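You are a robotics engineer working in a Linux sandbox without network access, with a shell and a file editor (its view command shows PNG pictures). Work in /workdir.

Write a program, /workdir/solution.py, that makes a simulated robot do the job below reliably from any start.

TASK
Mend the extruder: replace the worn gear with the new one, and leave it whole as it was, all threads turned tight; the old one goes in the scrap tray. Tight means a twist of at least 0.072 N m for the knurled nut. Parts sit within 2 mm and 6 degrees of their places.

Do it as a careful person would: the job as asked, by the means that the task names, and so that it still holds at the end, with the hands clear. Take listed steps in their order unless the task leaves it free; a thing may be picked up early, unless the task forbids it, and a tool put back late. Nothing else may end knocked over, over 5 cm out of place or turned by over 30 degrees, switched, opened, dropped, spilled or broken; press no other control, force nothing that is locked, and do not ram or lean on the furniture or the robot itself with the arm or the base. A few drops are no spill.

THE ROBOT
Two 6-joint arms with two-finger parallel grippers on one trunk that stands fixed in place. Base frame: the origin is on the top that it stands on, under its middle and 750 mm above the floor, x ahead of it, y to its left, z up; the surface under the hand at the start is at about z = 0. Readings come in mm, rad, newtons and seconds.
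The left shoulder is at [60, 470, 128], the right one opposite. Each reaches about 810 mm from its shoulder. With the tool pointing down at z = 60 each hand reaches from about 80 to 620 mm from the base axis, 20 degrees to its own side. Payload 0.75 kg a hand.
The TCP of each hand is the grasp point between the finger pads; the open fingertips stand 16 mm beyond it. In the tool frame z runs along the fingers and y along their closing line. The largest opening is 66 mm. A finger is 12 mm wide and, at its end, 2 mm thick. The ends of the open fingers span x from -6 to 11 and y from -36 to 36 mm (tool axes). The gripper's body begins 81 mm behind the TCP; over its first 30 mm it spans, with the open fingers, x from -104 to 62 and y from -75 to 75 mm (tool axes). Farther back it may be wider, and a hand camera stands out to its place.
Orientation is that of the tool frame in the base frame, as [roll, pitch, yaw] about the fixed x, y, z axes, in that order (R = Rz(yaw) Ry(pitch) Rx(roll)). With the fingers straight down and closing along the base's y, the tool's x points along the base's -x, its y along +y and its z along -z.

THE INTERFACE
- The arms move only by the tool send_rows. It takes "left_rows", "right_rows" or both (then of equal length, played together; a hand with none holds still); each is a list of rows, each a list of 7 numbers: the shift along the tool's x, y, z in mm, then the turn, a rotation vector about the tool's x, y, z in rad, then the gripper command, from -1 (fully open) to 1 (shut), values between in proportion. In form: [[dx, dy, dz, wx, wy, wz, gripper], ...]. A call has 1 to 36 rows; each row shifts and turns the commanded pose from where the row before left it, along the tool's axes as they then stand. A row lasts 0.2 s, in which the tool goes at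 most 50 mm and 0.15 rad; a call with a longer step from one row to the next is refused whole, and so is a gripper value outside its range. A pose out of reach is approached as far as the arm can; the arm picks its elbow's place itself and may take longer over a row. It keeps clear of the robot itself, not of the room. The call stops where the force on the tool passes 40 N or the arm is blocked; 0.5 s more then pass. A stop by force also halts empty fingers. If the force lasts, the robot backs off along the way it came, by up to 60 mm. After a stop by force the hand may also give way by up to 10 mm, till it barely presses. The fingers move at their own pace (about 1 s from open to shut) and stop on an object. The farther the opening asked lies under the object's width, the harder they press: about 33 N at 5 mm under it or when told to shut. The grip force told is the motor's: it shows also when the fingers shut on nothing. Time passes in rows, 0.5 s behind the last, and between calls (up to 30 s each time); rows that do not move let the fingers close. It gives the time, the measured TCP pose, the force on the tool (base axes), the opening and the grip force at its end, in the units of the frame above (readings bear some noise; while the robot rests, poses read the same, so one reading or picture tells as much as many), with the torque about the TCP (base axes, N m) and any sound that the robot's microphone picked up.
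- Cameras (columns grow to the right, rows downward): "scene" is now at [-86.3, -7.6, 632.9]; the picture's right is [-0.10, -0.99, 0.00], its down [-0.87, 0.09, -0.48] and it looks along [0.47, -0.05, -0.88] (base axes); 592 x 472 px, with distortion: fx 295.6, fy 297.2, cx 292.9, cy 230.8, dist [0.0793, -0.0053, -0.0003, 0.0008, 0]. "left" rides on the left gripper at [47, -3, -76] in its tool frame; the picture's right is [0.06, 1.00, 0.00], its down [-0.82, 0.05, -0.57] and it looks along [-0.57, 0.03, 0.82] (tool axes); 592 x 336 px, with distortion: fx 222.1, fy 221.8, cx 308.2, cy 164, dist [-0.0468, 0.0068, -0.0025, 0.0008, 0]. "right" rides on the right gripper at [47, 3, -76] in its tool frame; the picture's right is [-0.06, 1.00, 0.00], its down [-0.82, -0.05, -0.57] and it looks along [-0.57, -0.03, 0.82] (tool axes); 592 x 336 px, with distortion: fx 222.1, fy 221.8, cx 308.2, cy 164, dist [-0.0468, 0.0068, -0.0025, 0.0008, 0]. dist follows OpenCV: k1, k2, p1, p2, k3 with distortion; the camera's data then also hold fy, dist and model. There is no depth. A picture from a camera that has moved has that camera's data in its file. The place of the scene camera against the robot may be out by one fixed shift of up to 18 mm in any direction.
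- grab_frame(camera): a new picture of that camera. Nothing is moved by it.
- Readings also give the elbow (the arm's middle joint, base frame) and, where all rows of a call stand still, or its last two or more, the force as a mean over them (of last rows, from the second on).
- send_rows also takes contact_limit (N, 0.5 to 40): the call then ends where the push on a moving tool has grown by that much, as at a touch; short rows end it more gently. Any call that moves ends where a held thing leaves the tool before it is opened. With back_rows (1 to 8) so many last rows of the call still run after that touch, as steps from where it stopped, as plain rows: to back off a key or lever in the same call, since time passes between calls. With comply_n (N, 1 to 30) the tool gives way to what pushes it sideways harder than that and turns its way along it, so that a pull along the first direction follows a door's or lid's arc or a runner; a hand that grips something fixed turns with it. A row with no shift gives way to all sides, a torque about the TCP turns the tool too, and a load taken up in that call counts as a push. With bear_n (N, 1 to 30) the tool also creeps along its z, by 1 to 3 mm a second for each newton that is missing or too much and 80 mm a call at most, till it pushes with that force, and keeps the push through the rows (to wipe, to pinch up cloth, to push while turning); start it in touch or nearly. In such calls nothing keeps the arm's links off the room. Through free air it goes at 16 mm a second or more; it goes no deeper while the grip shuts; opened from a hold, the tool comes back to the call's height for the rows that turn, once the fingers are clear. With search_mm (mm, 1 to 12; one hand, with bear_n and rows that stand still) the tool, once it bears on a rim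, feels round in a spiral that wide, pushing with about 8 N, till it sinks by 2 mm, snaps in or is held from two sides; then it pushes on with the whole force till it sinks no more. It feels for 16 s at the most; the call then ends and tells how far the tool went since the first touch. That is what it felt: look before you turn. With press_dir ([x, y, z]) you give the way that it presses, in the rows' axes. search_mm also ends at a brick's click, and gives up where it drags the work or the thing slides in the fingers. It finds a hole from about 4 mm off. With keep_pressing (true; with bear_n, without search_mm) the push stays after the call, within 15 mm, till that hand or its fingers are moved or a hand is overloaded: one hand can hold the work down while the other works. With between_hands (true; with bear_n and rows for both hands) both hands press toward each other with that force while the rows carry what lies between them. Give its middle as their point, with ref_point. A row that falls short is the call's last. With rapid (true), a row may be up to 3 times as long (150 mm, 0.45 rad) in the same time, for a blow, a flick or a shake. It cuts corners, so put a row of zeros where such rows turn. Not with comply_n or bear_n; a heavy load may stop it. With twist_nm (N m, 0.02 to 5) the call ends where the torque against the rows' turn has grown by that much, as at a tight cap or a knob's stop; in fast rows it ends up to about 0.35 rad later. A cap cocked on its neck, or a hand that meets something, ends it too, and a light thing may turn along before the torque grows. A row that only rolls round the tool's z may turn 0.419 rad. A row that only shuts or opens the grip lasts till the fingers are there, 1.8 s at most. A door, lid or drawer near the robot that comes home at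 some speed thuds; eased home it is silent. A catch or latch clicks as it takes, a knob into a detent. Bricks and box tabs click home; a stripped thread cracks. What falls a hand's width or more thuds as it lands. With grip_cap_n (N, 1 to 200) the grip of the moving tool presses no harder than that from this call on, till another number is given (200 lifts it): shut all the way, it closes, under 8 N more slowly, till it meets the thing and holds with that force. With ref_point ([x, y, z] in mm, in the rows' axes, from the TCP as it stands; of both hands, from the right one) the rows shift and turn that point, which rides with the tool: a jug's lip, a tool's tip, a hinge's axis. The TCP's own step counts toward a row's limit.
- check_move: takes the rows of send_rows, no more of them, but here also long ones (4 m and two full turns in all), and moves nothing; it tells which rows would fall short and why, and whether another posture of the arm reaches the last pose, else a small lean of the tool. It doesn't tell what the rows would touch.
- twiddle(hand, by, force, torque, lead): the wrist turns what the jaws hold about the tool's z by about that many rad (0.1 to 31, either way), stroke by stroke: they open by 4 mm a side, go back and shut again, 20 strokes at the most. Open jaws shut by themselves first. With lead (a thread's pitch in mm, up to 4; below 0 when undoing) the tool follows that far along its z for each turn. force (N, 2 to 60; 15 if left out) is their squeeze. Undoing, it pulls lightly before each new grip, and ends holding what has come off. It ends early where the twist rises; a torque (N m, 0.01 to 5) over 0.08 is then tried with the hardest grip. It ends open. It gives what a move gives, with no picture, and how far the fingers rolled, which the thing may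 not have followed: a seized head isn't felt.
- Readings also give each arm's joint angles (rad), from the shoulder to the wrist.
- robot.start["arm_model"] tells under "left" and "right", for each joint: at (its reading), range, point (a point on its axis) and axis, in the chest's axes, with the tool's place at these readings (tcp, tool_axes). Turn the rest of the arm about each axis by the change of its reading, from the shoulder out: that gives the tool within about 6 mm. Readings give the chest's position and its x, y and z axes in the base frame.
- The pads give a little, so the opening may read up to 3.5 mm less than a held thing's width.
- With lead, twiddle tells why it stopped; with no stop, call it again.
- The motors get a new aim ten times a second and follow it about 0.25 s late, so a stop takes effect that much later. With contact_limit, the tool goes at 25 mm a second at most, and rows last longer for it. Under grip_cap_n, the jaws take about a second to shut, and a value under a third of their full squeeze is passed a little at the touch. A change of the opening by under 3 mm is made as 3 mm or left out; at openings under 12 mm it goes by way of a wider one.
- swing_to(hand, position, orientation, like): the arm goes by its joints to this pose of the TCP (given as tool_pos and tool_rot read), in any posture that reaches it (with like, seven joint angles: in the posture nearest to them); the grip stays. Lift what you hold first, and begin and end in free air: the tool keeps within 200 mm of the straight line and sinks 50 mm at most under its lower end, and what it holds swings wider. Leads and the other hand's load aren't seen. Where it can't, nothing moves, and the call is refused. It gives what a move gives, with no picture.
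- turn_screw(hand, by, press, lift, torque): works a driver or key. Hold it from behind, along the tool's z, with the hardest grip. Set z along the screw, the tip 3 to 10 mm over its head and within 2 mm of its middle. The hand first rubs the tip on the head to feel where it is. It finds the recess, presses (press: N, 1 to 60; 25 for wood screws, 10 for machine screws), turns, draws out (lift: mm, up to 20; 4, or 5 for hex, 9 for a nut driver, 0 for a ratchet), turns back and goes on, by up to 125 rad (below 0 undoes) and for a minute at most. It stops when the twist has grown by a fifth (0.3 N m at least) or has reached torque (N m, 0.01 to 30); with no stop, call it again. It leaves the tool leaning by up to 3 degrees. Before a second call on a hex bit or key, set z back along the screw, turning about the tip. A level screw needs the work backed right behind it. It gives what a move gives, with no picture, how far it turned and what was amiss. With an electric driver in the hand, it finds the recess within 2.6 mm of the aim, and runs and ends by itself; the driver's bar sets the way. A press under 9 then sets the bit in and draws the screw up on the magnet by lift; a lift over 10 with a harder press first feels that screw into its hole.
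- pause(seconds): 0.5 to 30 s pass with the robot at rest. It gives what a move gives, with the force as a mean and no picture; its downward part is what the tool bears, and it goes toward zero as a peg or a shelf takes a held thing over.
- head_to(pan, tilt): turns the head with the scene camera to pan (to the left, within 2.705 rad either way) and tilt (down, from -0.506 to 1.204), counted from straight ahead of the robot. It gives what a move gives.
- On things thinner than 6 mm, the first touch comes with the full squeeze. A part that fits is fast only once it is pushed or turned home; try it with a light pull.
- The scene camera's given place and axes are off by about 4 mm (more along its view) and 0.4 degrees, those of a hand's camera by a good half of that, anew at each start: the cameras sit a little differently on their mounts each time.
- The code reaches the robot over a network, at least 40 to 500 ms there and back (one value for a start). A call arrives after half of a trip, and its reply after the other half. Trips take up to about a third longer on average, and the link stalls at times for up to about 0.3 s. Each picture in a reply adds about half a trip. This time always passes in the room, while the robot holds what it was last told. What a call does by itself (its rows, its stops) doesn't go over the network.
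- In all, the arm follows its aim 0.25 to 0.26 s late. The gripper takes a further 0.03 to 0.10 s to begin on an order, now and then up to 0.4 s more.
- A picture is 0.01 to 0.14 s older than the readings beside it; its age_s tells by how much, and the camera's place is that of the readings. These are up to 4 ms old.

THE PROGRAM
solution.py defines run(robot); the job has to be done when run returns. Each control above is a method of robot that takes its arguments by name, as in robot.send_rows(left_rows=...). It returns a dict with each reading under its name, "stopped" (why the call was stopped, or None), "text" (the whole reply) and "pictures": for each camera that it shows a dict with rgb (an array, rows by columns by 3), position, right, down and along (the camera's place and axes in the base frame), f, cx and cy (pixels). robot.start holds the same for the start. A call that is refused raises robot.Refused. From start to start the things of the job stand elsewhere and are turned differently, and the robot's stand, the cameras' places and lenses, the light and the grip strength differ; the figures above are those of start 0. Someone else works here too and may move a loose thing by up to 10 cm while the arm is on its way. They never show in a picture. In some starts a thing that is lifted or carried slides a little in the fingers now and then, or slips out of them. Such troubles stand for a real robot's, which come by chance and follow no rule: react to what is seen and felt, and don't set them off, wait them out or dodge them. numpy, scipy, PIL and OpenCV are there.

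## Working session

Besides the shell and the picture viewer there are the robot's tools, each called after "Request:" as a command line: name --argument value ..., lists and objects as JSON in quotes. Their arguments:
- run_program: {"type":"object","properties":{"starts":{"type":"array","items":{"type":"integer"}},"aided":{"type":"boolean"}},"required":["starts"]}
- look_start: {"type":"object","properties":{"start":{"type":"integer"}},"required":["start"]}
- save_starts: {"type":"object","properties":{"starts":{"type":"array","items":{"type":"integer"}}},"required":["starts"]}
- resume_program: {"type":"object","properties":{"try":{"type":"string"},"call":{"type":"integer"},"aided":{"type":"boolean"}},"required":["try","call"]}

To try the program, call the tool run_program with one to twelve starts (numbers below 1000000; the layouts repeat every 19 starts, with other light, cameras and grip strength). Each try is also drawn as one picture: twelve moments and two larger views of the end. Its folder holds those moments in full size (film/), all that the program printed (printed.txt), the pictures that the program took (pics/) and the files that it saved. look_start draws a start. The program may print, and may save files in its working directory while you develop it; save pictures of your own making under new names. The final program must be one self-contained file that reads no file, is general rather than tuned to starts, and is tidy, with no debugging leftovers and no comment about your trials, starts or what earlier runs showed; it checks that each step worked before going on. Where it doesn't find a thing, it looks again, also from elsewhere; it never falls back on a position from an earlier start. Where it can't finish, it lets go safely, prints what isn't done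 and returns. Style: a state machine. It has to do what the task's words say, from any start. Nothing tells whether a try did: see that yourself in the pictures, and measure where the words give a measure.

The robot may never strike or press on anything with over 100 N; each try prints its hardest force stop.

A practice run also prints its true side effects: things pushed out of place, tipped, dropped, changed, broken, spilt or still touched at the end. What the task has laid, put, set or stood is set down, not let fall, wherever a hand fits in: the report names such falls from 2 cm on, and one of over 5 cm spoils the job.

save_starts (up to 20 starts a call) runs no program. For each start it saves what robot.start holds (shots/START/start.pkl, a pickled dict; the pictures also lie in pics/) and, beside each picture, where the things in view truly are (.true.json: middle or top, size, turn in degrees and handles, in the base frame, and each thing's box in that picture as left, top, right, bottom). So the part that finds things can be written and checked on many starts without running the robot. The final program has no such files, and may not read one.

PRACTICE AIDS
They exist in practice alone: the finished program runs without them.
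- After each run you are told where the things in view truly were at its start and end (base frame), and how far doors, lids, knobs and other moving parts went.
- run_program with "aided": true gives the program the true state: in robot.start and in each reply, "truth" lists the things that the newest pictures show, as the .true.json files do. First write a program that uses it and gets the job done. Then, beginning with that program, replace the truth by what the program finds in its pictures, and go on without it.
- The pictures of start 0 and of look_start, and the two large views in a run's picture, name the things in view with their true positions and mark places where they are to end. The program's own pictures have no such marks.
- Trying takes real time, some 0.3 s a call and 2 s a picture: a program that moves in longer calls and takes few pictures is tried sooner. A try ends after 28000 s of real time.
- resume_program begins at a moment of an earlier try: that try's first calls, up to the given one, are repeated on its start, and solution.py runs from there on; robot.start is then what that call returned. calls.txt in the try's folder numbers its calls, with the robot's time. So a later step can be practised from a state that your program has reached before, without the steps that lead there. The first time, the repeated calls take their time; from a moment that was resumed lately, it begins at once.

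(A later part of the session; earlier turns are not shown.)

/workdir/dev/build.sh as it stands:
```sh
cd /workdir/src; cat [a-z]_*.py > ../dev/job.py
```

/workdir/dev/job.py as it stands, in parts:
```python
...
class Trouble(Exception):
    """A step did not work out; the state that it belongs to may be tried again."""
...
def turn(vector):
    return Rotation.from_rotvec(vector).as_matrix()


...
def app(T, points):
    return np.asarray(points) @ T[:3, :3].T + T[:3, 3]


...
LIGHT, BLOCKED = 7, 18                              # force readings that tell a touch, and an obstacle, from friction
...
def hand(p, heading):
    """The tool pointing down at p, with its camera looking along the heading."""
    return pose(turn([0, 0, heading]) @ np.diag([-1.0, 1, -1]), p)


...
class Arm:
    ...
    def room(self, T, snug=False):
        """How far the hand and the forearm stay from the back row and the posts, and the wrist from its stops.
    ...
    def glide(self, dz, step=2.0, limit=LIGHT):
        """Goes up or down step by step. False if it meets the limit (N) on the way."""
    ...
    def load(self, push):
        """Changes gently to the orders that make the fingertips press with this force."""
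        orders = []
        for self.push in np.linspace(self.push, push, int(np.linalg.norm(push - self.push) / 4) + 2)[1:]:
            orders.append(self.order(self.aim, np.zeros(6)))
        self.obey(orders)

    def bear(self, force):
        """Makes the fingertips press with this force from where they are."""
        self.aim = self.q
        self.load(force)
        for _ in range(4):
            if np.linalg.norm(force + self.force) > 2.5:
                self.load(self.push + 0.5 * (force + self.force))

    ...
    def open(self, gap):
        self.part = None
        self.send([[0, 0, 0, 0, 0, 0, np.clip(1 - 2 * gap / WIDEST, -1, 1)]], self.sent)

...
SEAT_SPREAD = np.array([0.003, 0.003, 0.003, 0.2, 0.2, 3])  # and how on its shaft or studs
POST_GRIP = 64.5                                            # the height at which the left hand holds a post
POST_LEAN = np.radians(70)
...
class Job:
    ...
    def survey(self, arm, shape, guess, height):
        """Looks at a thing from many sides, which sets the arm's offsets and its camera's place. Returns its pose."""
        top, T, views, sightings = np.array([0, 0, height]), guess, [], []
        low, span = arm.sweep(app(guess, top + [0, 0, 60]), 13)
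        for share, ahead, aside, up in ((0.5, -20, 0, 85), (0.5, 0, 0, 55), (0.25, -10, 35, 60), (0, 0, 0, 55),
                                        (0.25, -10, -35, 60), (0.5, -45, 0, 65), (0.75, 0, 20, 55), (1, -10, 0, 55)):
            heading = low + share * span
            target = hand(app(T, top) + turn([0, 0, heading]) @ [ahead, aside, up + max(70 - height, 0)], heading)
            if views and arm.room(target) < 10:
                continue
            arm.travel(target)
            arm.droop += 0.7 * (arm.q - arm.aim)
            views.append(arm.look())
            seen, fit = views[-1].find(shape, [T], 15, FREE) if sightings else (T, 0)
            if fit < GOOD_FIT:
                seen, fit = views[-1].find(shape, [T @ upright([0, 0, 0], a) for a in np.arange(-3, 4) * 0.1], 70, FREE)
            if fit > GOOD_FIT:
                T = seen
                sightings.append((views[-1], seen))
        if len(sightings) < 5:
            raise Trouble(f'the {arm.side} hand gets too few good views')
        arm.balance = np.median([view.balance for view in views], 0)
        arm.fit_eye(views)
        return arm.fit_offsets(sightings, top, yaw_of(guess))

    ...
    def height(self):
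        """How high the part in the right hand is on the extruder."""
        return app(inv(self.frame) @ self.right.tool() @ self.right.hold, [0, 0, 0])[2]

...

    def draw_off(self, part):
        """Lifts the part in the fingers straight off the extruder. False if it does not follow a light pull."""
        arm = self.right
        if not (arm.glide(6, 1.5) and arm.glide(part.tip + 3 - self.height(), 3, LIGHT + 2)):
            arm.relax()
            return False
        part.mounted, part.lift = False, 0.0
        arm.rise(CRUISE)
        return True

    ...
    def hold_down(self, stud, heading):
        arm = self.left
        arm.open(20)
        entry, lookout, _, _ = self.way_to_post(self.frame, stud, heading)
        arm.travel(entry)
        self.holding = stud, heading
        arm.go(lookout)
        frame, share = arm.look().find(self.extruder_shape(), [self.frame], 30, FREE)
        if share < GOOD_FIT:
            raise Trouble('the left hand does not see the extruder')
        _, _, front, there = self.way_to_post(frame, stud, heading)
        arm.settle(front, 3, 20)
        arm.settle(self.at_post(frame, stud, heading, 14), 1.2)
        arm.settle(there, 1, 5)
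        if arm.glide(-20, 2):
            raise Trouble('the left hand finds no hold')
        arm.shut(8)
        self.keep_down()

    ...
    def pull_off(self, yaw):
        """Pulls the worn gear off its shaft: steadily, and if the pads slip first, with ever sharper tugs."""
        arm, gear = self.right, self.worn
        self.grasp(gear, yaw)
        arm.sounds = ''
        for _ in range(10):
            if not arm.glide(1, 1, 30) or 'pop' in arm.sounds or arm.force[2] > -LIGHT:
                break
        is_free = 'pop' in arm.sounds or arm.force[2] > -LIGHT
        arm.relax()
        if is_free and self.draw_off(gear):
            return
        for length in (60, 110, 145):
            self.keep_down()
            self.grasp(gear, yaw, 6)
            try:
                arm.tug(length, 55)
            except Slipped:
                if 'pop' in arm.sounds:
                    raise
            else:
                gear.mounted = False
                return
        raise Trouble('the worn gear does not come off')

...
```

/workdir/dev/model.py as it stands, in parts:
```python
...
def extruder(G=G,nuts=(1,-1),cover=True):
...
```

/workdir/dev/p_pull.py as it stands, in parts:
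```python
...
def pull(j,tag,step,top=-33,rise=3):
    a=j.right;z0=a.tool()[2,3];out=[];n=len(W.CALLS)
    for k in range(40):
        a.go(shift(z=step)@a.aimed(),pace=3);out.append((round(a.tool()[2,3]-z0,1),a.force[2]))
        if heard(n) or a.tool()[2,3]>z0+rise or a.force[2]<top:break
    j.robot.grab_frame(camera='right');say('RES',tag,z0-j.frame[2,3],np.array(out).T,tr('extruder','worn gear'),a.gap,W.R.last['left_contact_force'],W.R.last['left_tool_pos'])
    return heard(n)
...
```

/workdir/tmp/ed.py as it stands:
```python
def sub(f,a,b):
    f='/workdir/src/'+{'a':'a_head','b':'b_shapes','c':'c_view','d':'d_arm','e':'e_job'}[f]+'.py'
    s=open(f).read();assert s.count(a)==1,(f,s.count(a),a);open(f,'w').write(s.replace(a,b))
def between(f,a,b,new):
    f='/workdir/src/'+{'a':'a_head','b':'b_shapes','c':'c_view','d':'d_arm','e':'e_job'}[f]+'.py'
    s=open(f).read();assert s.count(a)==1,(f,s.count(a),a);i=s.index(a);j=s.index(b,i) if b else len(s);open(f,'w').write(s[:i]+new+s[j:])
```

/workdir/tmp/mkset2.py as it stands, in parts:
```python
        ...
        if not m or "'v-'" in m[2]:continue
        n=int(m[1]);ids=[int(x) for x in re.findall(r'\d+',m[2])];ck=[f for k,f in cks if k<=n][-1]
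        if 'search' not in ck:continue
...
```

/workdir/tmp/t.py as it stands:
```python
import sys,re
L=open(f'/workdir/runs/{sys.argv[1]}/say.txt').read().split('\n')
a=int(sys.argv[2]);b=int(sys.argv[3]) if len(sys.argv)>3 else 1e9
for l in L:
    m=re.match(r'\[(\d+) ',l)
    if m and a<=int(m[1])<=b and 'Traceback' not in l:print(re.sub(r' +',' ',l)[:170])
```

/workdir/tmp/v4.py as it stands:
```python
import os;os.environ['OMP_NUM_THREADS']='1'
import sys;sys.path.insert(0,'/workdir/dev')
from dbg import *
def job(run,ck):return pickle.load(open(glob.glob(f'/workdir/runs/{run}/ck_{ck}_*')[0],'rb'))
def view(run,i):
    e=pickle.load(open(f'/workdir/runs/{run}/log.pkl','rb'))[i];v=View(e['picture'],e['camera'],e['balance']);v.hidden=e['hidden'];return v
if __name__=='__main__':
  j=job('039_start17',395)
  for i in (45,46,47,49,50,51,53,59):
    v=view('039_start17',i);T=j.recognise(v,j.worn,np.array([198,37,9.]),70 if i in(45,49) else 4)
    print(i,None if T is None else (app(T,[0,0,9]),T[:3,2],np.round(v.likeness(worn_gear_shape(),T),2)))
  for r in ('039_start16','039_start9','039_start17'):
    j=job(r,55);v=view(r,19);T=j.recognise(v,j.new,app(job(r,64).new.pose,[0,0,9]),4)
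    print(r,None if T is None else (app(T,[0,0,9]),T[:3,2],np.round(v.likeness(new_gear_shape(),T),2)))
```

```bash
cd /workdir; cat dev/wrap.py; cat solution.py; cat tmp/s2.py
```

```text
"""Dev harness: logs what job.py does, checkpoints its state before each state, and can resume."""
import sys,pickle,os,time,traceback,builtins;sys.path.insert(0,'/workdir/dev')
import job
from job import *
np.set_printoptions(precision=2,suppress=True,linewidth=220)
class Counting:
    def __init__(s,robot,n=0):s._r=robot;s.n=n;s.t=robot.start['time'];s.start=robot.start;s.Refused=robot.Refused;s.truth=None;s.last=None
    def __getattr__(s,k):
        f=getattr(s._r,k)
        def g(**kw):
            s.n+=1;r=f(**kw);s.t=r.get('time',s.t)
            if r.get('truth'):s.truth=r['truth']
            if 'time' in r:s.last=r
            CALLS.append((s.n,k,kw,{a:b for a,b in r.items() if a!='pictures'}))
            if r.get('stopped'):say('STOPPED',r['stopped'])
            if r.get('heard'):say('HEARD',r['heard'])
            return r
        return g
LAST=[None];R=None;LOG=[];CALLS=[];OUT=open('say.txt','w',buffering=1)
def say(*a):builtins.print(f'[{R.n} {R.t:.0f}s]',*a,file=OUT)
def hook(cls,name,after):
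    f=getattr(cls,name)
    def g(s,*a,**k):
        n=R.n;r=f(s,*a,**k);after(s,a,k,r,R.n-n);return r
    g.__name__=name;setattr(cls,name,g)
def deg(T):return np.degrees(rotvec(T[:3,:3]))
def install():
    def onfit(v,a,k,r,n):
        if not hasattr(v,'id'):v.id=len(LOG);LOG.append(dict(picture=v.picture,camera=v.camera,balance=v.balance,hidden=v.hidden,n=R.n,fits=[],truth=R.truth,q=getattr(v,'q',None),gap=getattr(v,'gap',None)))
        LOG[v.id]['fits'].append((a[0],a[1],a[2],r[0],r[1]))
    hook(View,'fit',onfit)
    def onfind(v,a,k,r,n):
        if a[2] in (8,12):return
        if len(a[0])<5 and a[3] is not FREE:say(' like',np.round(v.likeness(a[0],r[0]),2))
        c=[0,0,max(s.z1 for s in a[0])-10];say(' find v%s'%getattr(v,'id','-'),round(r[1],2),'at',r[0][:3,3],round(np.degrees(yaw_of(r[0])),1),'moved',app(r[0],c)-app(a[1][0],c))
    hook(View,'find',onfind)
    hook(Arm,'settle',lambda s,a,k,r,n:say(' settle',n,app(s.tool(),[0,0,14])-app(a[0],[0,0,14]),np.degrees(rotvec(s.tool()[:3,:3]@a[0][:3,:3].T))))
    hook(Arm,'glide',lambda s,a,k,r,n:say(' glide',round(a[0],1),r,'lag',(s.tool()-s.aimed())[:3,3],'z',round(s.tool()[2,3],1),'Fz',[c[3][s.side+'_contact_force'][2] for c in CALLS[len(CALLS)-n:]]))
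    if not os.environ.get('QUIET'):hook(Arm,'roll',lambda s,a,k,r,n:say(' roll',round(a[0],2),'lag',(s.tool()-s.aimed())[:3,3],'J6',round(1000*(s.sent-s.q)[5],1),'M',s.moment,'F',s.force,'gap',s.gap,R.last[s.side+'_finger_force']))
    hook(Arm,'bear',lambda s,a,k,r,n:say(' bear',a[0],n,'moved',(s.tool()-s.aimed())[:3,3],'F',s.force))
    hook(Arm,'load',lambda s,a,k,r,n:say('  load',a[0],'at',s.tool()[:3,3],'F',s.force))
    hook(Job,'plan_hold',lambda s,a,k,r,n:say(' plan',np.degrees(r[0]),r[1],np.degrees(r[2:])))
    job.print=say
    hook(Job,'lift_seen',lambda s,a,k,r,n:say(' lift',a[0].name,r,[(round(f[4],2),(inv(s.frame)@f[3])[:3,3]-a[0].seat) for f in [max((f for f in LOG[-1]['fits'] if f[2] is SEAT_SPREAD),key=lambda f:f[4])]]))
    hook(Job,'recognise',lambda s,a,k,r,n:say(' recognise',['v%s'%getattr(v,'id','-') for v in a[0]],a[1].name,None if r is None else (app(r,a[1].middle),r[:3,2],[round(v.likeness(a[1].shape(),v.fit(a[1].shape(),r,STANDING)[0])[0],2) for v in a[0]])))
    hook(Job,'spot',lambda s,a,k,r,n:say(' spot v%d'%(len(LOG)-1),n,a[1].name,app(a[1].pose,a[1].middle),a[1].pose[:3,2],round(LAST[0].likeness(a[1].shape(),a[1].pose)[0],2)))
    hook(Arm,'look',lambda s,a,k,r,n:LAST.__setitem__(0,r))
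    hook(Job,'glance',lambda s,a,k,r,n:say(' glance v%d'%(len(LOG)-1),r is not None,round(max(f[4] for f in LOG[-1]['fits'] if len(f[0])>8),2),s.frame[:3,3],round(np.degrees(yaw_of(s.frame)),1)))
    hook(Job,'likely_places',lambda s,a,k,r,n:say(' places',[np.int32(p[:2]).tolist() for p in r[:12]]))
    hook(Arm,'shut',lambda s,a,k,r,n:say(' shut',s.gap))
    hook(Arm,'fit_offsets',lambda s,a,k,r,n:say(' offsets',np.degrees(s.offset),'eye',s.eye[:3,3],'T',r[:3,3],round(np.degrees(yaw_of(r)),1)))
    hook(Job,'measure_hold',lambda s,a,k,r,n:say(' hold v%d'%a[1].id,round(max(f[4] for f in LOG[a[1].id]['fits']),2),a[0].hold[:3,3],deg(hand([0,0,0],0)@a[0].hold)))
    hook(Job,'choose_grip',lambda s,a,k,r,n:say(' grip',r[0][:3,3],'z',r[0][:3,2],r[1:],'ease',round(a[0].ease(r[0])),'righting',np.round(a[1].righting(inv(r[0])@a[1].pose),2),tr(*[n for n in('knurled nut','extruder cover','worn gear','new gear') if a[1].name in n])))
    hook(Job,'put_down',lambda s,a,k,r,n:say(' put',a[0].tool()[:3,3],a[0].tool()[:3,2],tr('knurled nut','extruder cover','worn gear','new gear')))
def dump(j,name):
    r=j.robot;m=j.mishaps;j.mishaps=j.robot=j.right.robot=j.left.robot=None;pickle.dump(j,open(name,'wb'));j.robot=j.right.robot=j.left.robot=r;j.mishaps=m
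def tr(*names):
    return [(t['name'],t['centre'],t['yaw'],t['tilt']) for t in R.truth or [] if 'centre' in t and t['name'] in (names or('extruder','knurled nut','extruder cover','worn gear','new gear'))]
def start(robot,ckpt=None):
    global R
    R=Counting(robot,int(ckpt.split('ck_')[1].split('_')[0]) if ckpt else 0);install()
    if not ckpt:return Job(R)
    j=pickle.load(open('/workdir/runs/'+ckpt,'rb'));j.robot=j.right.robot=j.left.robot=R;j.right.push=j.right.push+np.zeros(3);j.left.push=j.left.push+np.zeros(3)
    fresh=Job(R);j.mishaps=fresh.mishaps;j.arms=j.right,j.left;j.right.other,j.left.other=j.left,j.right
    for p,f in zip(j.parts,fresh.parts):p.grip=f.grip
    for a,b in [(j,fresh),(j.right,fresh.right),(j.left,fresh.left),*zip(j.parts,fresh.parts)]:
        for k,v in vars(b).items():
            if not hasattr(a,k):setattr(a,k,v)
    return j
STATES=[]
def main(robot,ckpt=None,first='stand_clear',then=None,stop=None,faults=(),limit=2300):
    j=start(robot,ckpt);inject(j,faults)
    try:
        state=getattr(j,first) if first else None
        while state:
            dump(j,f'ck_{R.n}_{state.__name__}.pkl');say('STATE',state.__name__,tr())
            if state.__name__==stop or R.t>limit or j.troubles['search']>1:say('Not done: cut');break
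            state=j.step(state) if hasattr(j,'step') else state()
        dump(j,f'ck_{R.n}_end.pkl')
        if then:then(j)
    except Exception:
        say(traceback.format_exc());dump(j,f'ck_{R.n}_crash.pkl')
    finally:
        pickle.dump(LOG,open('log.pkl','wb'));pickle.dump(CALLS,open('calls.pkl','wb'))

# ---- fault injection: ('drop', part index, k-th travel with it, fraction, lean deg) / ('fool', state, visit, what, dx, dy, dyaw)
def inject(j,faults):
    count=Counter();travel=Arm.travel;step=Job.step
    def t(s,target):
        if s.part is None:return travel(s,target)
        k=j.parts.index(s.part);count[k]+=1
        for f in faults:
            if f[:3]==('drop',k,count[k]):
                aims=s.route(target);n=int(round(f[3]*len(aims)))
                if n:s.play(aims[:n])
                T=s.aimed()
                if f[4]:
                    s.go(hand(T[:3,3],s.bearing(T[:3,3])+1.5));T=s.aimed();s.go(T@pose(turn([0,-np.radians(f[4]),0])))
                p=s.part;s.open(p.width+14);say('INJECTED drop',p.name,s.tool()[:3,3]);s.go(T);s.read(R.pause(seconds=1));say('  lies',tr(*[n for n in('knurled nut','extruder cover','worn gear','new gear') if p.name in n]));s.part=p
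                s.send([[0,0,0,0,0,0,1]],s.sent)
        return travel(s,target)
    def st(s,state):
        for f in faults:
            if f[:3]==('fool',state.__name__,s.visits[state.__name__]+1):
                say('INJECTED',f);D=lambda T:shift(f[4],f[5])@T@upright([0,0,0],np.radians(f[6]))
                if f[3]=='frame':s.set_frame(D(s.frame))
                elif f[3]=='scrap':s.scrap=D(s.scrap)
                else:s.parts[f[3]].pose=D(s.parts[f[3]].pose)
        return step(s,state)
    Arm.travel=t;Job.step=st
def number():return int(os.getcwd().split('start')[-1].split('_')[0])
import sys,os;sys.path.insert(0,'/workdir/dev')
import wrap as W
D,F='drop','fool'
FAULTS={50:[(D,2,1,0,0),(D,4,1,.4,50)],
51:[(D,0,1,.7,60),(D,2,2,1,0)],
52:[(D,3,1,0,0),(D,1,2,1,0)],
53:[(D,4,1,1,0),(D,0,2,.8,0)],
54:[(D,1,1,.25,0),(D,3,2,.5,0)],
57:[(D,3,1,.3,0),(D,0,2,.5,50)],
58:[(D,4,1,.6,30),(D,1,2,.9,0)],
62:[(D,0,1,0,0),(D,3,1,.5,0)],
63:[(D,1,1,.3,0),(D,4,1,.7,0)],
64:[(D,2,1,.3,0),(D,1,2,.5,0)]}
def run(robot): W.main(robot,faults=FAULTS.get(W.number(),()))
import sys,glob,re
for d in sorted(glob.glob(f'/workdir/runs/{sys.argv[1]}_*'),key=lambda d:int(d.split('start')[1])):
    if len(sys.argv)>2 and d.split('start')[1] not in sys.argv[2:]:continue
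    out=[];last=None
    for l in open(d+'/say.txt'):
        m=re.match(r'\[(\d+) (\d+)s\] +(.*)',l)
        if not m:
            if re.match(r'\w[\w.]*(Error|Trouble|Slipped|Refused)',l):out.append(l.strip())
            continue
        n,t=m[1],m[3]
        if t.startswith('INJECTED'):x='INJ '+re.sub(r' \[.*','',t[9:])
        elif t.startswith('lies'):x=re.sub(r"\.0|'[a-z ]+', ",'',t)
        elif t.startswith('Trouble'):x=re.sub(r'Trouble in |the |\(right hand\)|; the commanded.*|stopped in','',t)[:70]
        elif t.startswith('Not done'):x='NOT DONE'
        elif t.startswith('STATE check'):x='check'
        else:continue
        if x==last:out[-1]+='+'
        else:out.append(n+' '+x)
        last=x
    print(d.split('/')[-1],'|',' ; '.join(out[:int(14)]),'...' if len(out)>14 else '')
```

```bash
cd /workdir/tmp; cat > e43.py <<'EOF'
from ed import *
sub('e',"""            target = hand(app(T, top) + turn([0, 0, heading]) @ [ahead, aside, up + max(70 - height, 0)], heading)
            if views""","""            p = app(T, top) + turn([0, 0, heading]) @ [ahead, aside, up + max(70 - height, 0)]
            target = max((hand(p - [back, 0, 0], heading) for back in (0, 15, 30, 45)),
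                         key=lambda target: min(arm.room(target), 10))
            if views""")
sub('e',"""        if arm.glide(-20, 2):
            raise Trouble('the left hand finds no hold')""","""        arm.open(12)
        if arm.glide(-34, 2):
            raise Trouble('the left hand finds no hold')""")
sub('e',"POST_GRIP = 64.5   ","POST_GRIP = 66     ")
sub('e',"""    def draw_off(self, part):
        \"\"\"Lifts the part in the fingers straight off the extruder. False if it does not follow a light pull.\"\"\"
        arm = self.right
        if not (arm.glide(6, 1.5) and arm.glide(part.tip + 3 - self.height(), 3, LIGHT + 2)):""",
"""    def draw_off(self, part, limit=LIGHT):
        \"\"\"Lifts the part in the fingers straight off the extruder. False if it does not follow a light pull.\"\"\"
        arm = self.right
        if not (arm.glide(6, 1.5, limit) and arm.glide(part.tip + 3 - self.height(), 3, limit + 2)):""")
sub('e',"if is_free and self.draw_off(gear):","if is_free and self.draw_off(gear, 2 * LIGHT if 'pop' in arm.sounds else LIGHT):")
sub('d',"self.load(self.push + 0.5 * (force + self.force))","self.load(self.push + [0.2, 0.2, 0.5] * (force + self.force))")
EOF
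python e43.py; cd ..; sh dev/build.sh; cd tmp; python smoke.py; python t.py 042_start52 0 2000 | grep -n -i -B6 -A3 "fell short" | cut -c1-220 | head -40; python t.py 042_start64 0 3000 | grep -B8 -A6 "not where" | cut -c1-260
```

```text
undefined set()
attrs set()
unused {'__init__', 'moment', 'run'}
long lines []
372-[918 1592s] recognise ['v167'] worn gear (array([-8.22, 99.1 , 8.61]), array([-0.97, 0.24, 0. ]), [np.float64(0.94)])
373-[928 1623s] recognise ['v168', 'v169', 'v170'] worn gear None
374-[931 1630s] recognise ['v171'] worn gear None
375-[934 1635s] recognise ['v172'] worn gear None
376-[937 1642s] recognise ['v-'] worn gear None
377-[940 1648s] recognise ['v173'] worn gear (array([ -13.61, -100.05, 8.34]), array([-0.97, -0.25, -0. ]), [np.float64(0.85)])
378:[946 1670s] Trouble in search: the right arm was stopped: it fell short
379-[946 1670s] STATE recover [('extruder', [156.0, -195.0, 46.0], -139.0, 0), ('extruder cover', [182.0, -319.0, 5.0], -165.0, 0), ('new gear', [198.0, 60.0, 13.0], -90.0, 0
380-[946 1670s] Not done: cut
[417 590s] load [0. 0. 0.] at [ 144.29 -158.04 70.73] F [ 1.6 -5.3 -0.8]
[426 611s] hold v50 0.96 [ 7.46 0.08 28.41] [-0.03 4.23 0. ]
[428 615s] settle 2 [-0.09 0.98 -1.39] [0.08 0.36 0.3 ]
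[432 618s] glide -24 False lag [-0.1 -0.81 2.61] z 33.5 Fz [1.1, 0.4, 6.2, 8.2]
[433 619s] load [0. 0. 0.] at [199.78 -23.18 33.58] F [ 0.1 0.8 -1.4]
[434 620s] load [0. 0. 0.] at [199.37 -23.67 33.27] F [ 0.6 0.9 -1.2]
[437 624s] put [202.74 -27.29 82.31] [-0.05 0.05 -1. ] [('extruder cover', [122.0, -211.0, 122.0], 84.0, 1), ('new gear', [210.0, 41.0, 13.0], -102.0, 0), ('knurled nut',
[437 624s] STATE scrap_gear [('extruder', [146.0, -182.0, 46.0], 34.0, 0), ('extruder cover', [122.0, -211.0, 122.0], 84.0, 1), ('new gear', [210.0, 41.0, 13.0], -102.0, 
[445 640s] Trouble in scrap_gear: the worn gear is not where it was
[445 640s] STATE recover [('extruder', [146.0, -182.0, 46.0], 34.0, 0), ('extruder cover', [122.0, -211.0, 122.0], 84.0, 1), ('new gear', [210.0, 41.0, 13.0], -102.0, 0),
[446 641s] load [0. 0. 0.] at [ 188.88 -338.3 201.27] F [1.1 1.7 1.3]
[448 642s] load [0. 0. 0.] at [198.12 -22.8 60.82] F [-0.3 0. -0.3]
[455 652s] glance v53 True 0.89 [ 150.94 -182.73 0.41] 34.0
[455 652s] STATE search [('extruder', [146.0, -182.0, 46.0], 34.0, 0), ('extruder cover', [122.0, -211.0, 122.0], 84.0, 1), ('new gear', [210.0, 41.0, 13.0], -102.0, 0), 
[459 657s] places [[225, 0], [203, -26], [171, -114], [221, -189], [80, -176], [130, -250], [167, 200], [177, 122], [168, 168], [170, 149], [221, 306], [155, -240]]
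```

```bash
cd /workdir/tmp; python - <<'EOF'
import pickle,numpy as np
C=pickle.load(open('/workdir/runs/042_start52/calls.pkl','rb'))
for c in C:
    if 940<=c[0]<=946 and c[1]=='send_rows':
        r=c[3];print(c[0],len(c[2].get('right_rows',[])),r['right_tool_pos'],r['right_tool_rot'],r['right_joint angles'],r['text'][:300])
C=pickle.load(open('/workdir/runs/042_start64/calls.pkl','rb'))
for c in C:
    if 430<=c[0]<=460:
        t=[(x['centre'],x['tilt']) for x in c[3].get('truth',[]) if x['name']=='worn gear'];print(c[0],c[1],t)
EOF
python t.py 042_start64 455 480 | cut -c1-200
```

```text
941 0 [184.6, -333.0, 201.5] [3.082, 0.017, -2.363] [0.768, -0.593, 0.0, 2.194, 0.059, 1.524, -0.014] time: 1653.5
left_tool_pos: [187.8, 339.0, 197.7]
left_tool_rot: [-3.119, 0.026, 2.383]
left_contact_force: [-1.5, 0.1, -0.6]
left_moment: [0.0, -0.01, 0.04]
left_finger_gap: 66.0
left_finger_force: 0.1
left_joint angles: [0.773, -0.607, 0.0, 2.215, 0.023, 1.508, 0.012]
left_elbow: [-26.9, 555.0, 40
942 35 [-16.1, -99.4, 57.5] [-3.103, 0.016, 1.276] [1.751, 0.204, 0.0, 1.899, 0.047, 1.035, -2.691] time: 1661.3
left_tool_pos: [188.1, 338.5, 198.2]
left_tool_rot: [-3.119, 0.028, 2.383]
left_contact_force: [-1.5, -0.3, 0.0]
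left_moment: [-0.02, -0.01, 0.01]
left_finger_gap: 66.0
left_finger_force: 0.0
left_joint angles: [0.773, -0.607, 0.0, 2.213, 0.023, 1.508, 0.012]
left_elbow: [-26.9, 555.0, 
945 26 [-9.2, -115.4, 132.9] [3.105, 0.026, -0.839] [1.738, 0.051, 0.0, 1.831, 0.047, 1.257, -0.579] time: 1667.9
left_tool_pos: [188.3, 338.4, 198.5]
left_tool_rot: [-3.117, 0.03, 2.383]
left_contact_force: [-0.2, -0.2, -0.3]
left_moment: [-0.01, -0.01, 0.06]
left_finger_gap: 66.0
left_finger_force: 0.0
left_joint angles: [0.773, -0.607, 0.0, 2.211, 0.023, 1.508, 0.01]
left_elbow: [-26.9, 555.0, 4
430 send_rows []
431 send_rows []
432 send_rows []
433 send_rows []
434 send_rows []
435 send_rows []
436 send_rows []
437 send_rows []
438 send_rows []
439 send_rows []
440 send_rows []
441 pause []
442 grab_frame []
443 send_rows []
444 pause []
445 grab_frame []
446 send_rows []
447 send_rows []
448 send_rows []
449 send_rows []
450 send_rows []
451 send_rows []
452 send_rows []
453 send_rows []
454 pause []
455 grab_frame []
456 send_rows []
457 send_rows []
458 send_rows []
459 grab_frame []
460 send_rows []
[455 652s] glance v53 True 0.89 [ 150.94 -182.73 0.41] 34.0
[455 652s] STATE search [('extruder', [146.0, -182.0, 46.0], 34.0, 0), ('extruder cover', [122.0, -211.0, 122.0], 84.0, 1), ('new gear', [210.0, 41.0, 13.0], -102.0, 0), 
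[459 657s] places [[225, 0], [203, -26], [171, -114], [221, -189], [80, -176], [130, -250], [167, 200], [177, 122], [168, 168], [170, 149], [221, 306], [155, -240]]
[462 663s] recognise ['v54'] worn gear (array([226.09, -0.46, 13. ]), array([-0., -0., 1.]), [np.float64(1.35)])
[465 666s] recognise ['v55'] worn gear (array([226.33, -0.2 , 13.1 ]), array([-0., 0., 1.]), [np.float64(1.15)])
[465 666s] STATE scrap_gear [('extruder', [146.0, -182.0, 46.0], 34.0, 0), ('extruder cover', [122.0, -211.0, 122.0], 84.0, 1), ('new gear', [210.0, 41.0, 13.0], -102.0, 
[473 680s] spot v57 6 worn gear [214.49 -1.02 12.89] [-0. 0. 1.] 1.33
[473 680s] grip [212.82 -2.12 29.39] z [ 0. 0. -1.] (18, 36) ease 30 righting [-0. 0.] []
[477 685s] settle 2 [-0.93 0.42 -0.51] [ 0.22 -0.28 0.32]
```

```bash
cd /workdir/tmp; grep -E "recognise \['v[0-9-]+', " ../runs/04[12]_*/say.txt | grep -v None | sed -E 's/np.float64//g; s/array//g; s/..\/runs\///; s/\/say.txt//' | cut -c1-200; python - <<'EOF'
import pickle
S=pickle.load(open('set2.pkl','rb'))
for k,s in enumerate(S):
    if len(s['ids'])==3 and s['pos']:print(k,s['run'],s['n'],s['ids'],s['part'],s['p'],s['lead'],s['upset'],s['tilt'])
EOF
```

```text
041_start50:[642 1163s]  recognise ['v69', 'v70', 'v71'] new gear (([273.31,   4.81,   9.36]), ([ 0.,  0., -1.]), [(0.76), (1.15), (1.07)])
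041_start50:[691 1260s]  recognise ['v76', 'v77', 'v78'] new gear (([  78.37, -123.15,    8.38]), ([ 0.95,  0.32, -0.  ]), [(1.28), (1.1), (0.88)])
041_start50:[738 1358s]  recognise ['v83', 'v84', 'v85'] new gear (([170.47, -51.26,  12.62]), ([-0.,  0.,  1.]), [(1.22), (0.98), (1.24)])
041_start52:[533 806s]  recognise ['v68', 'v69', 'v70'] worn gear (([222.69, -96.82,   9.09]), ([ 0.59, -0.81,  0.  ]), [(0.9), (0.91), (0.89)])
041_start52:[575 878s]  recognise ['v75', 'v76', 'v77'] worn gear (([220.51, -99.75,  10.95]), ([ 0.59, -0.81, -0.  ]), [(0.76), (1.11), (1.04)])
041_start52:[621 952s]  recognise ['v82', 'v83', 'v84'] worn gear (([219.82, -99.99,   9.14]), ([ 0.59, -0.81,  0.  ]), [(1.0), (0.86), (0.72)])
041_start52:[657 1014s]  recognise ['v89', 'v90', 'v91'] worn gear (([ 220.42, -100.  ,   10.05]), ([ 0.59, -0.81,  0.  ]), [(0.74), (1.05), (1.02)])
041_start52:[711 1098s]  recognise ['v97', 'v98', 'v99'] worn gear (([195.82,  -7.88,  12.15]), ([ 0.24, -0.97,  0.  ]), [(0.92), (1.19), (0.82)])
041_start52:[787 1224s]  recognise ['v112', 'v113', 'v114'] worn gear (([190.88, 202.48,  12.02]), ([ 0.25, -0.97,  0.  ]), [(0.82), (1.08), (0.83)])
041_start52:[1093 1688s]  recognise ['v144', 'v145', 'v146'] knurled nut (([235.71, -25.97,  11.54]), ([-0.32,  0.95,  0.  ]), [(0.61), (0.94), (0.96)])
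041_start52:[1141 1770s]  recognise ['v152', 'v153', 'v154'] knurled nut (([184.83, -20.41,  10.54]), ([ 0., -0.,  1.]), [(1.07), (1.2), (1.1)])
041_start53:[624 858s]  recognise ['v73', 'v74', 'v75'] new gear (([ 256.06, -131.41,    9.1 ]), ([-0.,  0., -1.]), [(0.63), (0.81), (0.93)])
041_start53:[690 948s]  recognise ['v88', 'v89', 'v90'] new gear (([303.91, 199.92,   8.89]), ([1.  , 0.06, 0.  ]), [(0.79), (0.85), (0.77)])
041_start53:[721 982s]  recognise ['v95', 'v96', 'v97'] new gear (([303.34, 202.2 ,  10.26]), ([ 0.07, -1.  , -0.  ]), [(0.79), (0.95), (0.85)])
041_start53:[798 1071s]  recognise ['v115', 'v116', 'v117'] new gear (([304.4 , 198.27,   8.91]), ([ 0.01,  1.  , -0.  ]), [(0.92), (0.95), (0.92)])
041_start53:[849 1137s]  recognise ['v122', 'v123', 'v124'] new gear (([303.58, 201.92,  10.18]), ([ 0.09, -1.  ,  0.  ]), [(0.79), (0.89), (0.9)])
041_start54:[207 323s]  recognise ['v36', 'v37', 'v38'] knurled nut (([  72.22, -135.89,    7.41]), ([-0.,  0.,  1.]), [(1.3), (1.28), (1.25)])
041_start55:[364 536s]  recognise ['v46', 'v47', 'v48'] cover (([ 168.65, -178.57,   11.1 ]), ([0., 0., 1.]), [(1.22), (1.35), (0.99)])
041_start55:[563 853s]  recognise ['v66', 'v67', 'v68'] new gear (([ 257.58, -163.27,    8.43]), ([0.9 , 0.44, 0.  ]), [(1.2), (1.1), (1.29)])
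041_start55:[625 945s]  recognise ['v75', 'v76', 'v77'] new gear (([125.22, -57.75,   8.97]), ([-0.49, -0.87,  0.  ]), [(1.31), (0.83), (1.25)])
041_start55:[671 1023s]  recognise ['v82', 'v83', 'v84'] new gear (([207.53, -87.38,  13.57]), ([-0., -0.,  1.]), [(1.2), (1.13), (1.14)])
041_start56:[207 283s]  recognise ['v36', 'v37', 'v38'] knurled nut (([  60.9 , -215.85,    7.14]), ([-0., -0.,  1.]), [(1.23), (1.22), (1.25)])
041_start56:[624 870s]  recognise ['v70', 'v71', 'v72'] cover (([ 151.15, -226.95,   11.13]), ([ 0., -0.,  1.]), [(0.93), (1.19), (1.24)])
041_start57:[411 600s]  recognise ['v49', 'v50', 'v51'] worn gear (([ 161.89, -173.3 ,    8.06]), ([ 0.99, -0.15,  0.  ]), [(1.01), (1.04), (1.1)])
041_start57:[452 658s]  recognise ['v57', 'v58', 'v59'] worn gear (([ 161.64, -171.04,    7.08]), ([ 0.99, -0.17,  0.  ]), [(1.11), (1.13), (1.22)])
041_start57:[498 732s]  recognise ['v64', 'v65', 'v66'] worn gear (([149.26, -59.32,   9.26]), ([ 0.96, -0.27,  0.  ]), [(1.32), (1.16), (0.2)])
041_start57:[529 794s]  recognise ['v71', 'v72', 'v73'] worn gear (([154.36,  26.5 ,  10.41]), ([ 0.28, -0.96,  0.  ]), [(1.21), (0.95), (0.99)])
041_start57:[578 872s]  recognise ['v79', 'v80', 'v81'] worn gear (([213.02, 133.23,  11.96]), ([-1., -0.,  0.]), [(1.2), (1.2), (1.11)])
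041_start57:[759 1115s]  recognise ['v95', 'v96', 'v97'] knurled nut (([  20.53, -174.89,    6.88]), ([-0.,  0., -1.]), [(1.26), (1.27), (1.11)])
041_start57:[798 1178s]  recognise ['v102', 'v103', 'v104'] knurled nut (([  22.48, -174.63,    7.09]), ([ 0., -0., -1.]), [(1.16), (1.25), (1.29)])
041_start57:[840 1244s]  recognise ['v109', 'v110', 'v111'] knurled nut (([  20.61, -175.  ,    6.94]), ([-0.,  0., -1.]), [(1.28), (1.27), (1.19)])
041_start57:[880 1303s]  recognise ['v116', 'v117', 'v118'] knurled nut (([  20.81, -175.46,    7.1 ]), ([-0.,  0., -1.]), [(1.23), (1.15), (1.29)])
041_start57:[921 1374s]  recognise ['v123', 'v124', 'v125'] knurled nut (([136.11, -69.71,   7.13]), ([ 0., -0., -1.]), [(1.25), (1.23), (1.24)])
041_start57:[965 1444s]  recognise ['v130', 'v131', 'v132'] knurled nut (([136.03, -70.91,   6.99]), ([-0., -0., -1.]), [(1.25), (1.28), (1.26)])
041_start58:[86 109s]  recognise ['v23', 'v24', 'v25'] new gear (([213.54,  47.44,  12.81]), ([0., 0., 1.]), [(0.61), (1.22), (1.17)])
041_start58:[506 720s]  recognise ['v58', 'v59', 'v60'] new gear (([150.53,  58.71,  10.2 ]), ([ 0.67, -0.75,  0.  ]), [(1.24), (1.34), (0.73)])
041_start58:[545 789s]  recognise ['v65', 'v66', 'v67'] new gear (([140.72,  70.03,   7.98]), ([ 0.96, -0.28, -0.  ]), [(1.27), (1.06), (0.93)])
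041_start58:[594 884s]  recognise ['v72', 'v73', 'v74'] new gear (([147.09, -64.7 ,   8.27]), ([-0., -0., -1.]), [(1.27), (1.34), (1.28)])
041_start61:[557 754s]  recognise ['v66', 'v67', 'v68'] cover (([ 235.37, -204.2 ,    2.15]), ([0., 0., 1.]), [(1.3), (1.07), (0.98)])
041_start61:[588 809s]  recognise ['v72', 'v73', 'v74'] cover (([ 235.31, -204.21,    1.77]), ([0., 0., 1.]), [(1.33), (1.1), (1.04)])
041_start61:[619 864s]  recognise ['v78', 'v79', 'v80'] cover (([ 235.08, -204.48,    1.68]), ([0., 0., 1.]), [(1.32), (1.04), (0.99)])
041_start61:[651 920s]  recognise ['v84', 'v85', 'v86'] cover (([ 235.41, -204.35,    1.88]), ([0., 0., 1.]), [(1.3), (1.04), (1.02)])
042_start50:[562 1034s]  recognise ['v56', 'v57', 'v58'] new gear (([145.76, -45.51,   9.97]), ([-0.94,  0.34, -0.  ]), [(0.67), (0.82), (1.11)])
042_start50:[615 1141s]  recognise ['v63', 'v64', 'v65'] new gear (([ 134.71, -133.63,    8.11]), ([ 0., -0., -1.]), [(1.23), (1.33), (1.29)])
042_start53:[257 340s]  recognise ['v38', 'v39', 'v40'] knurled nut (([ 189.63, -120.43,    7.88]), ([-1.  ,  0.06,  0.  ]), [(0.89), (0.86), (0.9)])
042_start53:[295 400s]  recognise ['v45', 'v46', 'v47'] knurled nut (([ 189.4 , -120.86,    8.8 ]), ([-0.99,  0.15, -0.  ]), [(0.92), (0.92), (0.9)])
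042_start53:[387 562s]  recognise ['v65', 'v66', 'v67'] knurled nut (([45.38, 71.99,  6.11]), ([ 0.75, -0.66,  0.  ]), [(0.41), (0.98), (0.67)])
042_start53:[443 653s]  recognise ['v72', 'v73', 'v74'] knurled nut (([120.88, -35.44,   7.82]), ([ 0.96, -0.28,  0.  ]), [(1.11), (1.19), (1.25)])
042_start53:[495 733s]  recognise ['v79', 'v80', 'v81'] knurled nut (([125.27, -85.98,   6.5 ]), ([0., 0., 1.]), [(1.29), (1.22), (1.29)])
042_start54:[315 514s]  recognise ['v43', 'v44', 'v45'] knurled nut (([ -43.72, -283.44,    7.46]), ([0., 0., 1.]), [(1.19), (1.27), (1.26)])
042_start54:[503 824s]  recognise ['v59', 'v60', 'v61'] worn gear (([206.08,  67.46,  13.22]), ([ 0.43, -0.9 ,  0.  ]), [(0.82), (1.11), (1.01)])
042_start54:[553 903s]  recognise ['v67', 'v68', 'v69'] worn gear (([195.88, 178.5 ,  12.7 ]), ([ 0.49, -0.87,  0.  ]), [(1.04), (1.21), (1.16)])
042_start57:[402 600s]  recognise ['v45', 'v46', 'v47'] worn gear (([ 165.21, -108.29,    8.48]), ([-0., -0.,  1.]), [(0.96), (0.86), (0.82)])
042_start57:[454 682s]  recognise ['v52', 'v53', 'v54'] worn gear (([135.94,  -2.97,   9.42]), ([-0., -0., -1.]), [(0.89), (0.94), (0.87)])
042_start57:[512 777s]  recognise ['v61', 'v62', 'v63'] worn gear (([199.44, 129.81,  13.03]), ([ 0., -0.,  1.]), [(1.23), (1.07), (1.17)])
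042_start57:[669 989s]  recognise ['v74', 'v75', 'v76'] knurled nut (([ 104.39, -198.91,    7.04]), ([ 0.,  0., -1.]), [(1.18), (1.06), (1.23)])
042_start57:[738 1114s]  recognise ['v88', 'v89', 'v90'] knurled nut (([  75.92, -152.92,    8.76]), ([-0.87, -0.49,  0.  ]), [(1.13), (0.8), (0.85)])
042_start57:[789 1203s]  recognise ['v95', 'v96', 'v97'] knurled nut (([138.94, -77.38,   6.82]), ([0., 0., 1.]), [(1.29), (1.31), (1.28)])
042_start58:[73 105s]  recognise ['v19', 'v20', 'v21'] new gear (([215.72,  46.68,  12.29]), ([0., 0., 1.]), [(0.78), (1.2), (1.07)])
042_start58:[477 696s]  recognise ['v53', 'v54', 'v55'] new gear (([ 236.17, -165.4 ,    8.01]), ([ 1.  , -0.09,  0.  ]), [(0.76), (0.93), (0.82)])
042_start58:[513 753s]  recognise ['v60', 'v61', 'v62'] new gear (([ 236.62, -164.66,   10.22]), ([ 1.  , -0.01,  0.  ]), [(0.86), (0.88), (0.76)])
042_start58:[550 811s]  recognise ['v67', 'v68', 'v69'] new gear (([ 236.28, -164.83,    9.01]), ([ 0.99, -0.14, -0.  ]), [(0.85), (0.85), (0.93)])
042_start58:[586 867s]  recognise ['v74', 'v75', 'v76'] new gear (([ 236.07, -165.  ,    8.85]), ([ 1.  , -0.09,  0.  ]), [(1.03), (0.94), (0.87)])
042_start58:[623 924s]  recognise ['v81', 'v82', 'v83'] new gear (([ 235.99, -164.66,    8.72]), ([ 0.99, -0.15, -0.  ]), [(0.97), (0.79), (1.02)])
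042_start58:[660 982s]  recognise ['v88', 'v89', 'v90'] new gear (([ 235.84, -164.76,    9.65]), ([ 1.  , -0.09, -0.  ]), [(1.06), (1.1), (0.79)])
042_start58:[696 1039s]  recognise ['v95', 'v96', 'v97'] new gear (([ 236.16, -164.8 ,    8.74]), ([ 0.99, -0.17, -0.  ]), [(1.01), (1.02), (0.74)])
042_start58:[732 1096s]  recognise ['v102', 'v103', 'v104'] new gear (([ 236.26, -164.95,    9.75]), ([ 0.99, -0.11, -0.  ]), [(0.95), (1.03), (0.91)])
042_start58:[768 1153s]  recognise ['v109', 'v110', 'v111'] new gear (([ 235.98, -165.52,   10.68]), ([ 1.  , -0.09, -0.  ]), [(0.93), (0.84), (0.86)])
042_start60:[72 114s]  recognise ['v19', 'v20', 'v21'] new gear (([203.36, 121.97,  12.51]), ([-0., -0.,  1.]), [(0.74), (1.12), (1.16)])
042_start64:[350 506s]  recognise ['v43', 'v44', 'v45'] cover (([  78.57, -237.  ,    4.79]), ([-0.,  0.,  1.]), [(1.17), (0.98), (1.25)])
042_start64:[802 1126s]  recognise ['v82', 'v83', 'v84'] knurled nut (([  72.74, -121.63,    7.14]), ([-0.28, -0.96, -0.  ]), [(1.15), (1.2), (1.04)])
042_start64:[858 1217s]  recognise ['v89', 'v90', 'v91'] knurled nut (([112.23,  55.75,   8.17]), ([ 0.52, -0.85,  0.  ]), [(1.18), (1.28), (1.26)])
042_start64:[915 1300s]  recognise ['v96', 'v97', 'v98'] knurled nut (([202.11, -36.83,  10.63]), ([0., 0., 1.]), [(1.28), (1.31), (1.3)])
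14 041_start51 215 [37, 38, 39] 0 [ 254. -300.    7.] [ 252.1  -300.08    7.12] True 180
46 041_start52 764 [106, 107, 108] 3 [201. 206.  13.] [186.71 210.39  12.97] True 90
63 041_start53 670 [83, 84, 85] 4 [ 258. -136.   12.] [ 253.36 -133.68    8.72] True 37
268 042_start63 292 [42, 43, 44] 1 [ 138. -187.    9.] [ 139.94 -187.      9.13] True 90
271 042_start63 307 [47, 48, 49] 1 [ 138. -187.    9.] [ 139.86 -186.35    9.13] True 90
274 042_start63 322 [52, 53, 54] 1 [ 138. -187.    9.] [ 148.05 -178.88    8.86] True 90
282 042_start63 554 [117, 118, 119] 1 [ 138. -187.    9.] [ 140.57 -186.89    8.39] True 90
287 042_start63 576 [124, 125, 126] 1 [ 138. -187.    9.] [ 147.52 -179.38    9.16] True 90
291 042_start63 624 [139, 140, 141] 1 [ 138. -187.    9.] [ 140.48 -187.48    9.49] True 90
```

```bash
cd /workdir/tmp; sed -i 's/if k<=n\]\[-1\]/if k<n][-1]/' mkset2.py; python mkset2.py; time python ev2.py
```

```text
391 Counter({(1, True, True): 109, (3, True, True): 67, (1, False, True): 63, (3, False, True): 56, (1, True, False): 52, (1, False, False): 44})
(1, False) {'ok': 58, 'false': 5} 0.1 [(102, '41_54', 'f'), (107, '41_54', 'f'), (291, '42_57', 'f'), (293, '42_57', 'f'), (356, '42_63', 'f')]
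(1, True) {'false': 8, 'ok': 72, 'none': 27, 'stance': 2} 1.3 [(5, '41_50', 'f'), (17, '41_51', 'n'), (18, '41_51', 'n'), (22, '41_51', 'n'), (24, '41_51', 'n'), (28, '41_51', 'n'), (29, '41_51', 'n'), (30, '41_51', 'n'), (34, '41_51', 'n'), (42, '41_52', 'n'), (56, '41_52', 's'), (58, '41_52', 'n'), (64, '41_52', 'n'), (75, '41_53', 'n'), (78, '41_53', 's'), (80, '41_53', 'n'), (148, '41_57', 'f'), (150, '41_57', 'f'), (152, '41_57', 'f'), (154, '41_57', 'f'), (203, '41_60', 'n'), (204, '41_60', 'n'), (208, '41_60', 'n'), (255, '42_53', 'n'), (281, '42_57', 'f'), (301, '42_58', 'f'), (328, '42_62', 'n'), (329, '42_62', 'n'), (332, '42_62', 'n'), (338, '42_62', 'n'), (340, '42_62', 'n'), (343, '42_62', 'n'), (344, '42_62', 'n'), (359, '42_63', 'n'), (360, '42_63', 'n'), (368, '42_63', 'n'), (381, '42_64', 'f')]
(3, False) {'false': 9, 'ok': 47} 0.9 [(6, '41_50', 'f'), (143, '41_57', 'f'), (149, '41_57', 'f'), (151, '41_57', 'f'), (153, '41_57', 'f'), (155, '41_57', 'f'), (282, '42_57', 'f'), (361, '42_63', 'f'), (382, '42_64', 'f')]
(3, True) {'ok': 57, 'none': 10} 1.0 [(19, '41_51', 'n'), (79, '41_53', 'n'), (227, '42_50', 'n'), (265, '42_53', 'n'), (352, '42_63', 'n'), (355, '42_63', 'n'), (358, '42_63', 'n'), (366, '42_63', 'n'), (371, '42_63', 'n'), (375, '42_63', 'n')]
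real	2m19.389s
user	4m32.362s
sys	0m3.298s
```

```bash
cd /workdir/tmp; cat > ev3.py <<'EOF'
from v4 import *
S=pickle.load(open('/workdir/tmp/set2.pkl','rb'));R={r[0]:r for r in pickle.load(open('/workdir/tmp/res2.pkl','rb'))}
for k in map(int,sys.argv[1:]):
    s=S[k];r=R[k];print(k,s['run'],s['n'],s['ids'],s['part'],s['p'],s['tilt'],'lead',s['lead'],r[1],None if r[2] is None else (r[2][:3,3]+9*r[2][:3,2],r[2][:3,2]))
EOF
python ev3.py 6 143 149 282 361 382 5 148 281 301 381 102 107 291 293 356 227 265 79 19; python t.py 041_start57 755 762 | cut -c1-400
```

```text
6 041_start50 642 [69, 70, 71] 4 [226.  34.  38.] 0 lead [272.72   4.11   9.08] false (array([273.12,   4.97,   9.63]), array([ 0.,  0., -1.]))
143 041_start57 498 [64, 65, 66] 3 [143.  31.   9.] 90 lead [148.39 -60.15   9.29] false (array([149.24, -59.31,   9.32]), array([ 0.96, -0.27,  0.  ]))
149 041_start57 759 [95, 96, 97] 0 [  51. -165.   33.] 0 lead [  20.26 -176.29    6.98] false (array([  19.89, -174.99,    3.33]), array([-0.,  0., -1.]))
282 042_start57 402 [45, 46, 47] 3 [ 147. -145.  116.] 1 lead [ 164.21 -109.81    8.99] false (array([ 165.06, -108.44,    8.95]), array([ 0., -0.,  1.]))
361 042_start63 372 [68, 69, 70] 1 [ 138. -187.    9.] 90 lead [  84.44 -135.29   19.77] false (array([  84.04, -137.04,   19.7 ]), array([-0.63,  0.77, -0.  ]))
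382 042_start64 350 [43, 44, 45] 2 [ 122. -211.  122.] 1 lead [  78.5  -237.11    1.5 ] false (array([  78.56, -236.99,    9.38]), array([-0.,  0.,  1.]))
5 041_start50 633 [68] 4 [226.  34.  38.] 0 lead [272.72   4.11   9.08] false (array([272.67,   4.11,   9.1 ]), array([-0.,  0., -1.]))
148 041_start57 750 [94] 0 [  51. -165.   33.] 0 lead [  20.26 -176.29    6.98] false (array([  20.28, -176.28,    5.16]), array([-0.,  0., -1.]))
281 042_start57 393 [44] 3 [ 147. -145.  116.] 1 lead [ 164.21 -109.81    8.99] false (array([ 164.52, -109.8 ,    8.99]), array([0., 0., 1.]))
301 042_start58 468 [52] 4 [ 237. -161.    9.] 90 lead [ 235.07 -165.47    8.98] false (array([ 226.66, -184.68,   19.14]), array([-0.37, -0.93, -0.  ]))
381 042_start64 341 [42] 2 [ 122. -211.  122.] 1 lead [  78.5  -237.11    1.5 ] false (array([  78.49, -237.11,    6.14]), array([-0.,  0.,  1.]))
102 041_start54 341 [53] 1 None 0 lead None false (array([ 160.96, -231.18,   20.28]), array([-0.55, -0.84, -0.  ]))
107 041_start54 391 [65] 1 None 0 lead None false (array([ 160.79, -231.26,   20.11]), array([-0.54, -0.84, -0.  ]))
291 042_start57 720 [84] 0 None 90 lead None false (array([-29.82, -44.32,   9.58]), array([-0.38, -0.92, -0.  ]))
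293 042_start57 726 [86] 0 None 90 lead None false (array([252.04, 334.67,   8.66]), array([-0.04, -1.  ,  0.  ]))
356 042_start63 310 [50] 1 None None lead None false (array([237.19,  57.14,  12.68]), array([-0., -0.,  1.]))
227 042_start50 562 [56, 57, 58] 4 [150. -40.  13.] 90 lead [144.07 -44.08  12.78] none None
265 042_start53 387 [65, 66, 67] 0 [46. 75.  9.] 90 lead [50.21 72.82  7.77] none None
79 041_start53 670 [83, 84, 85] 4 [ 258. -136.   12.] 37 lead [ 253.36 -133.68    8.72] none None
19 041_start51 215 [37, 38, 39] 0 [ 254. -300.    7.] 180 lead [ 252.1  -300.08    7.12] none None
[759 1115s] recognise ['v95', 'v96', 'v97'] knurled nut (array([ 20.53, -174.89, 6.88]), array([-0., 0., -1.]), [np.float64(1.26), np.float64(1.27), np.float64(1.11)])
[759 1115s] STATE rescue [('extruder', [174.0, -213.0, 46.0], -96.0, 0), ('extruder cover', [174.0, -213.0, 78.0], -95.0, 0), ('knurled nut', [43.0, -270.0, 7.0], -68.0, 
```

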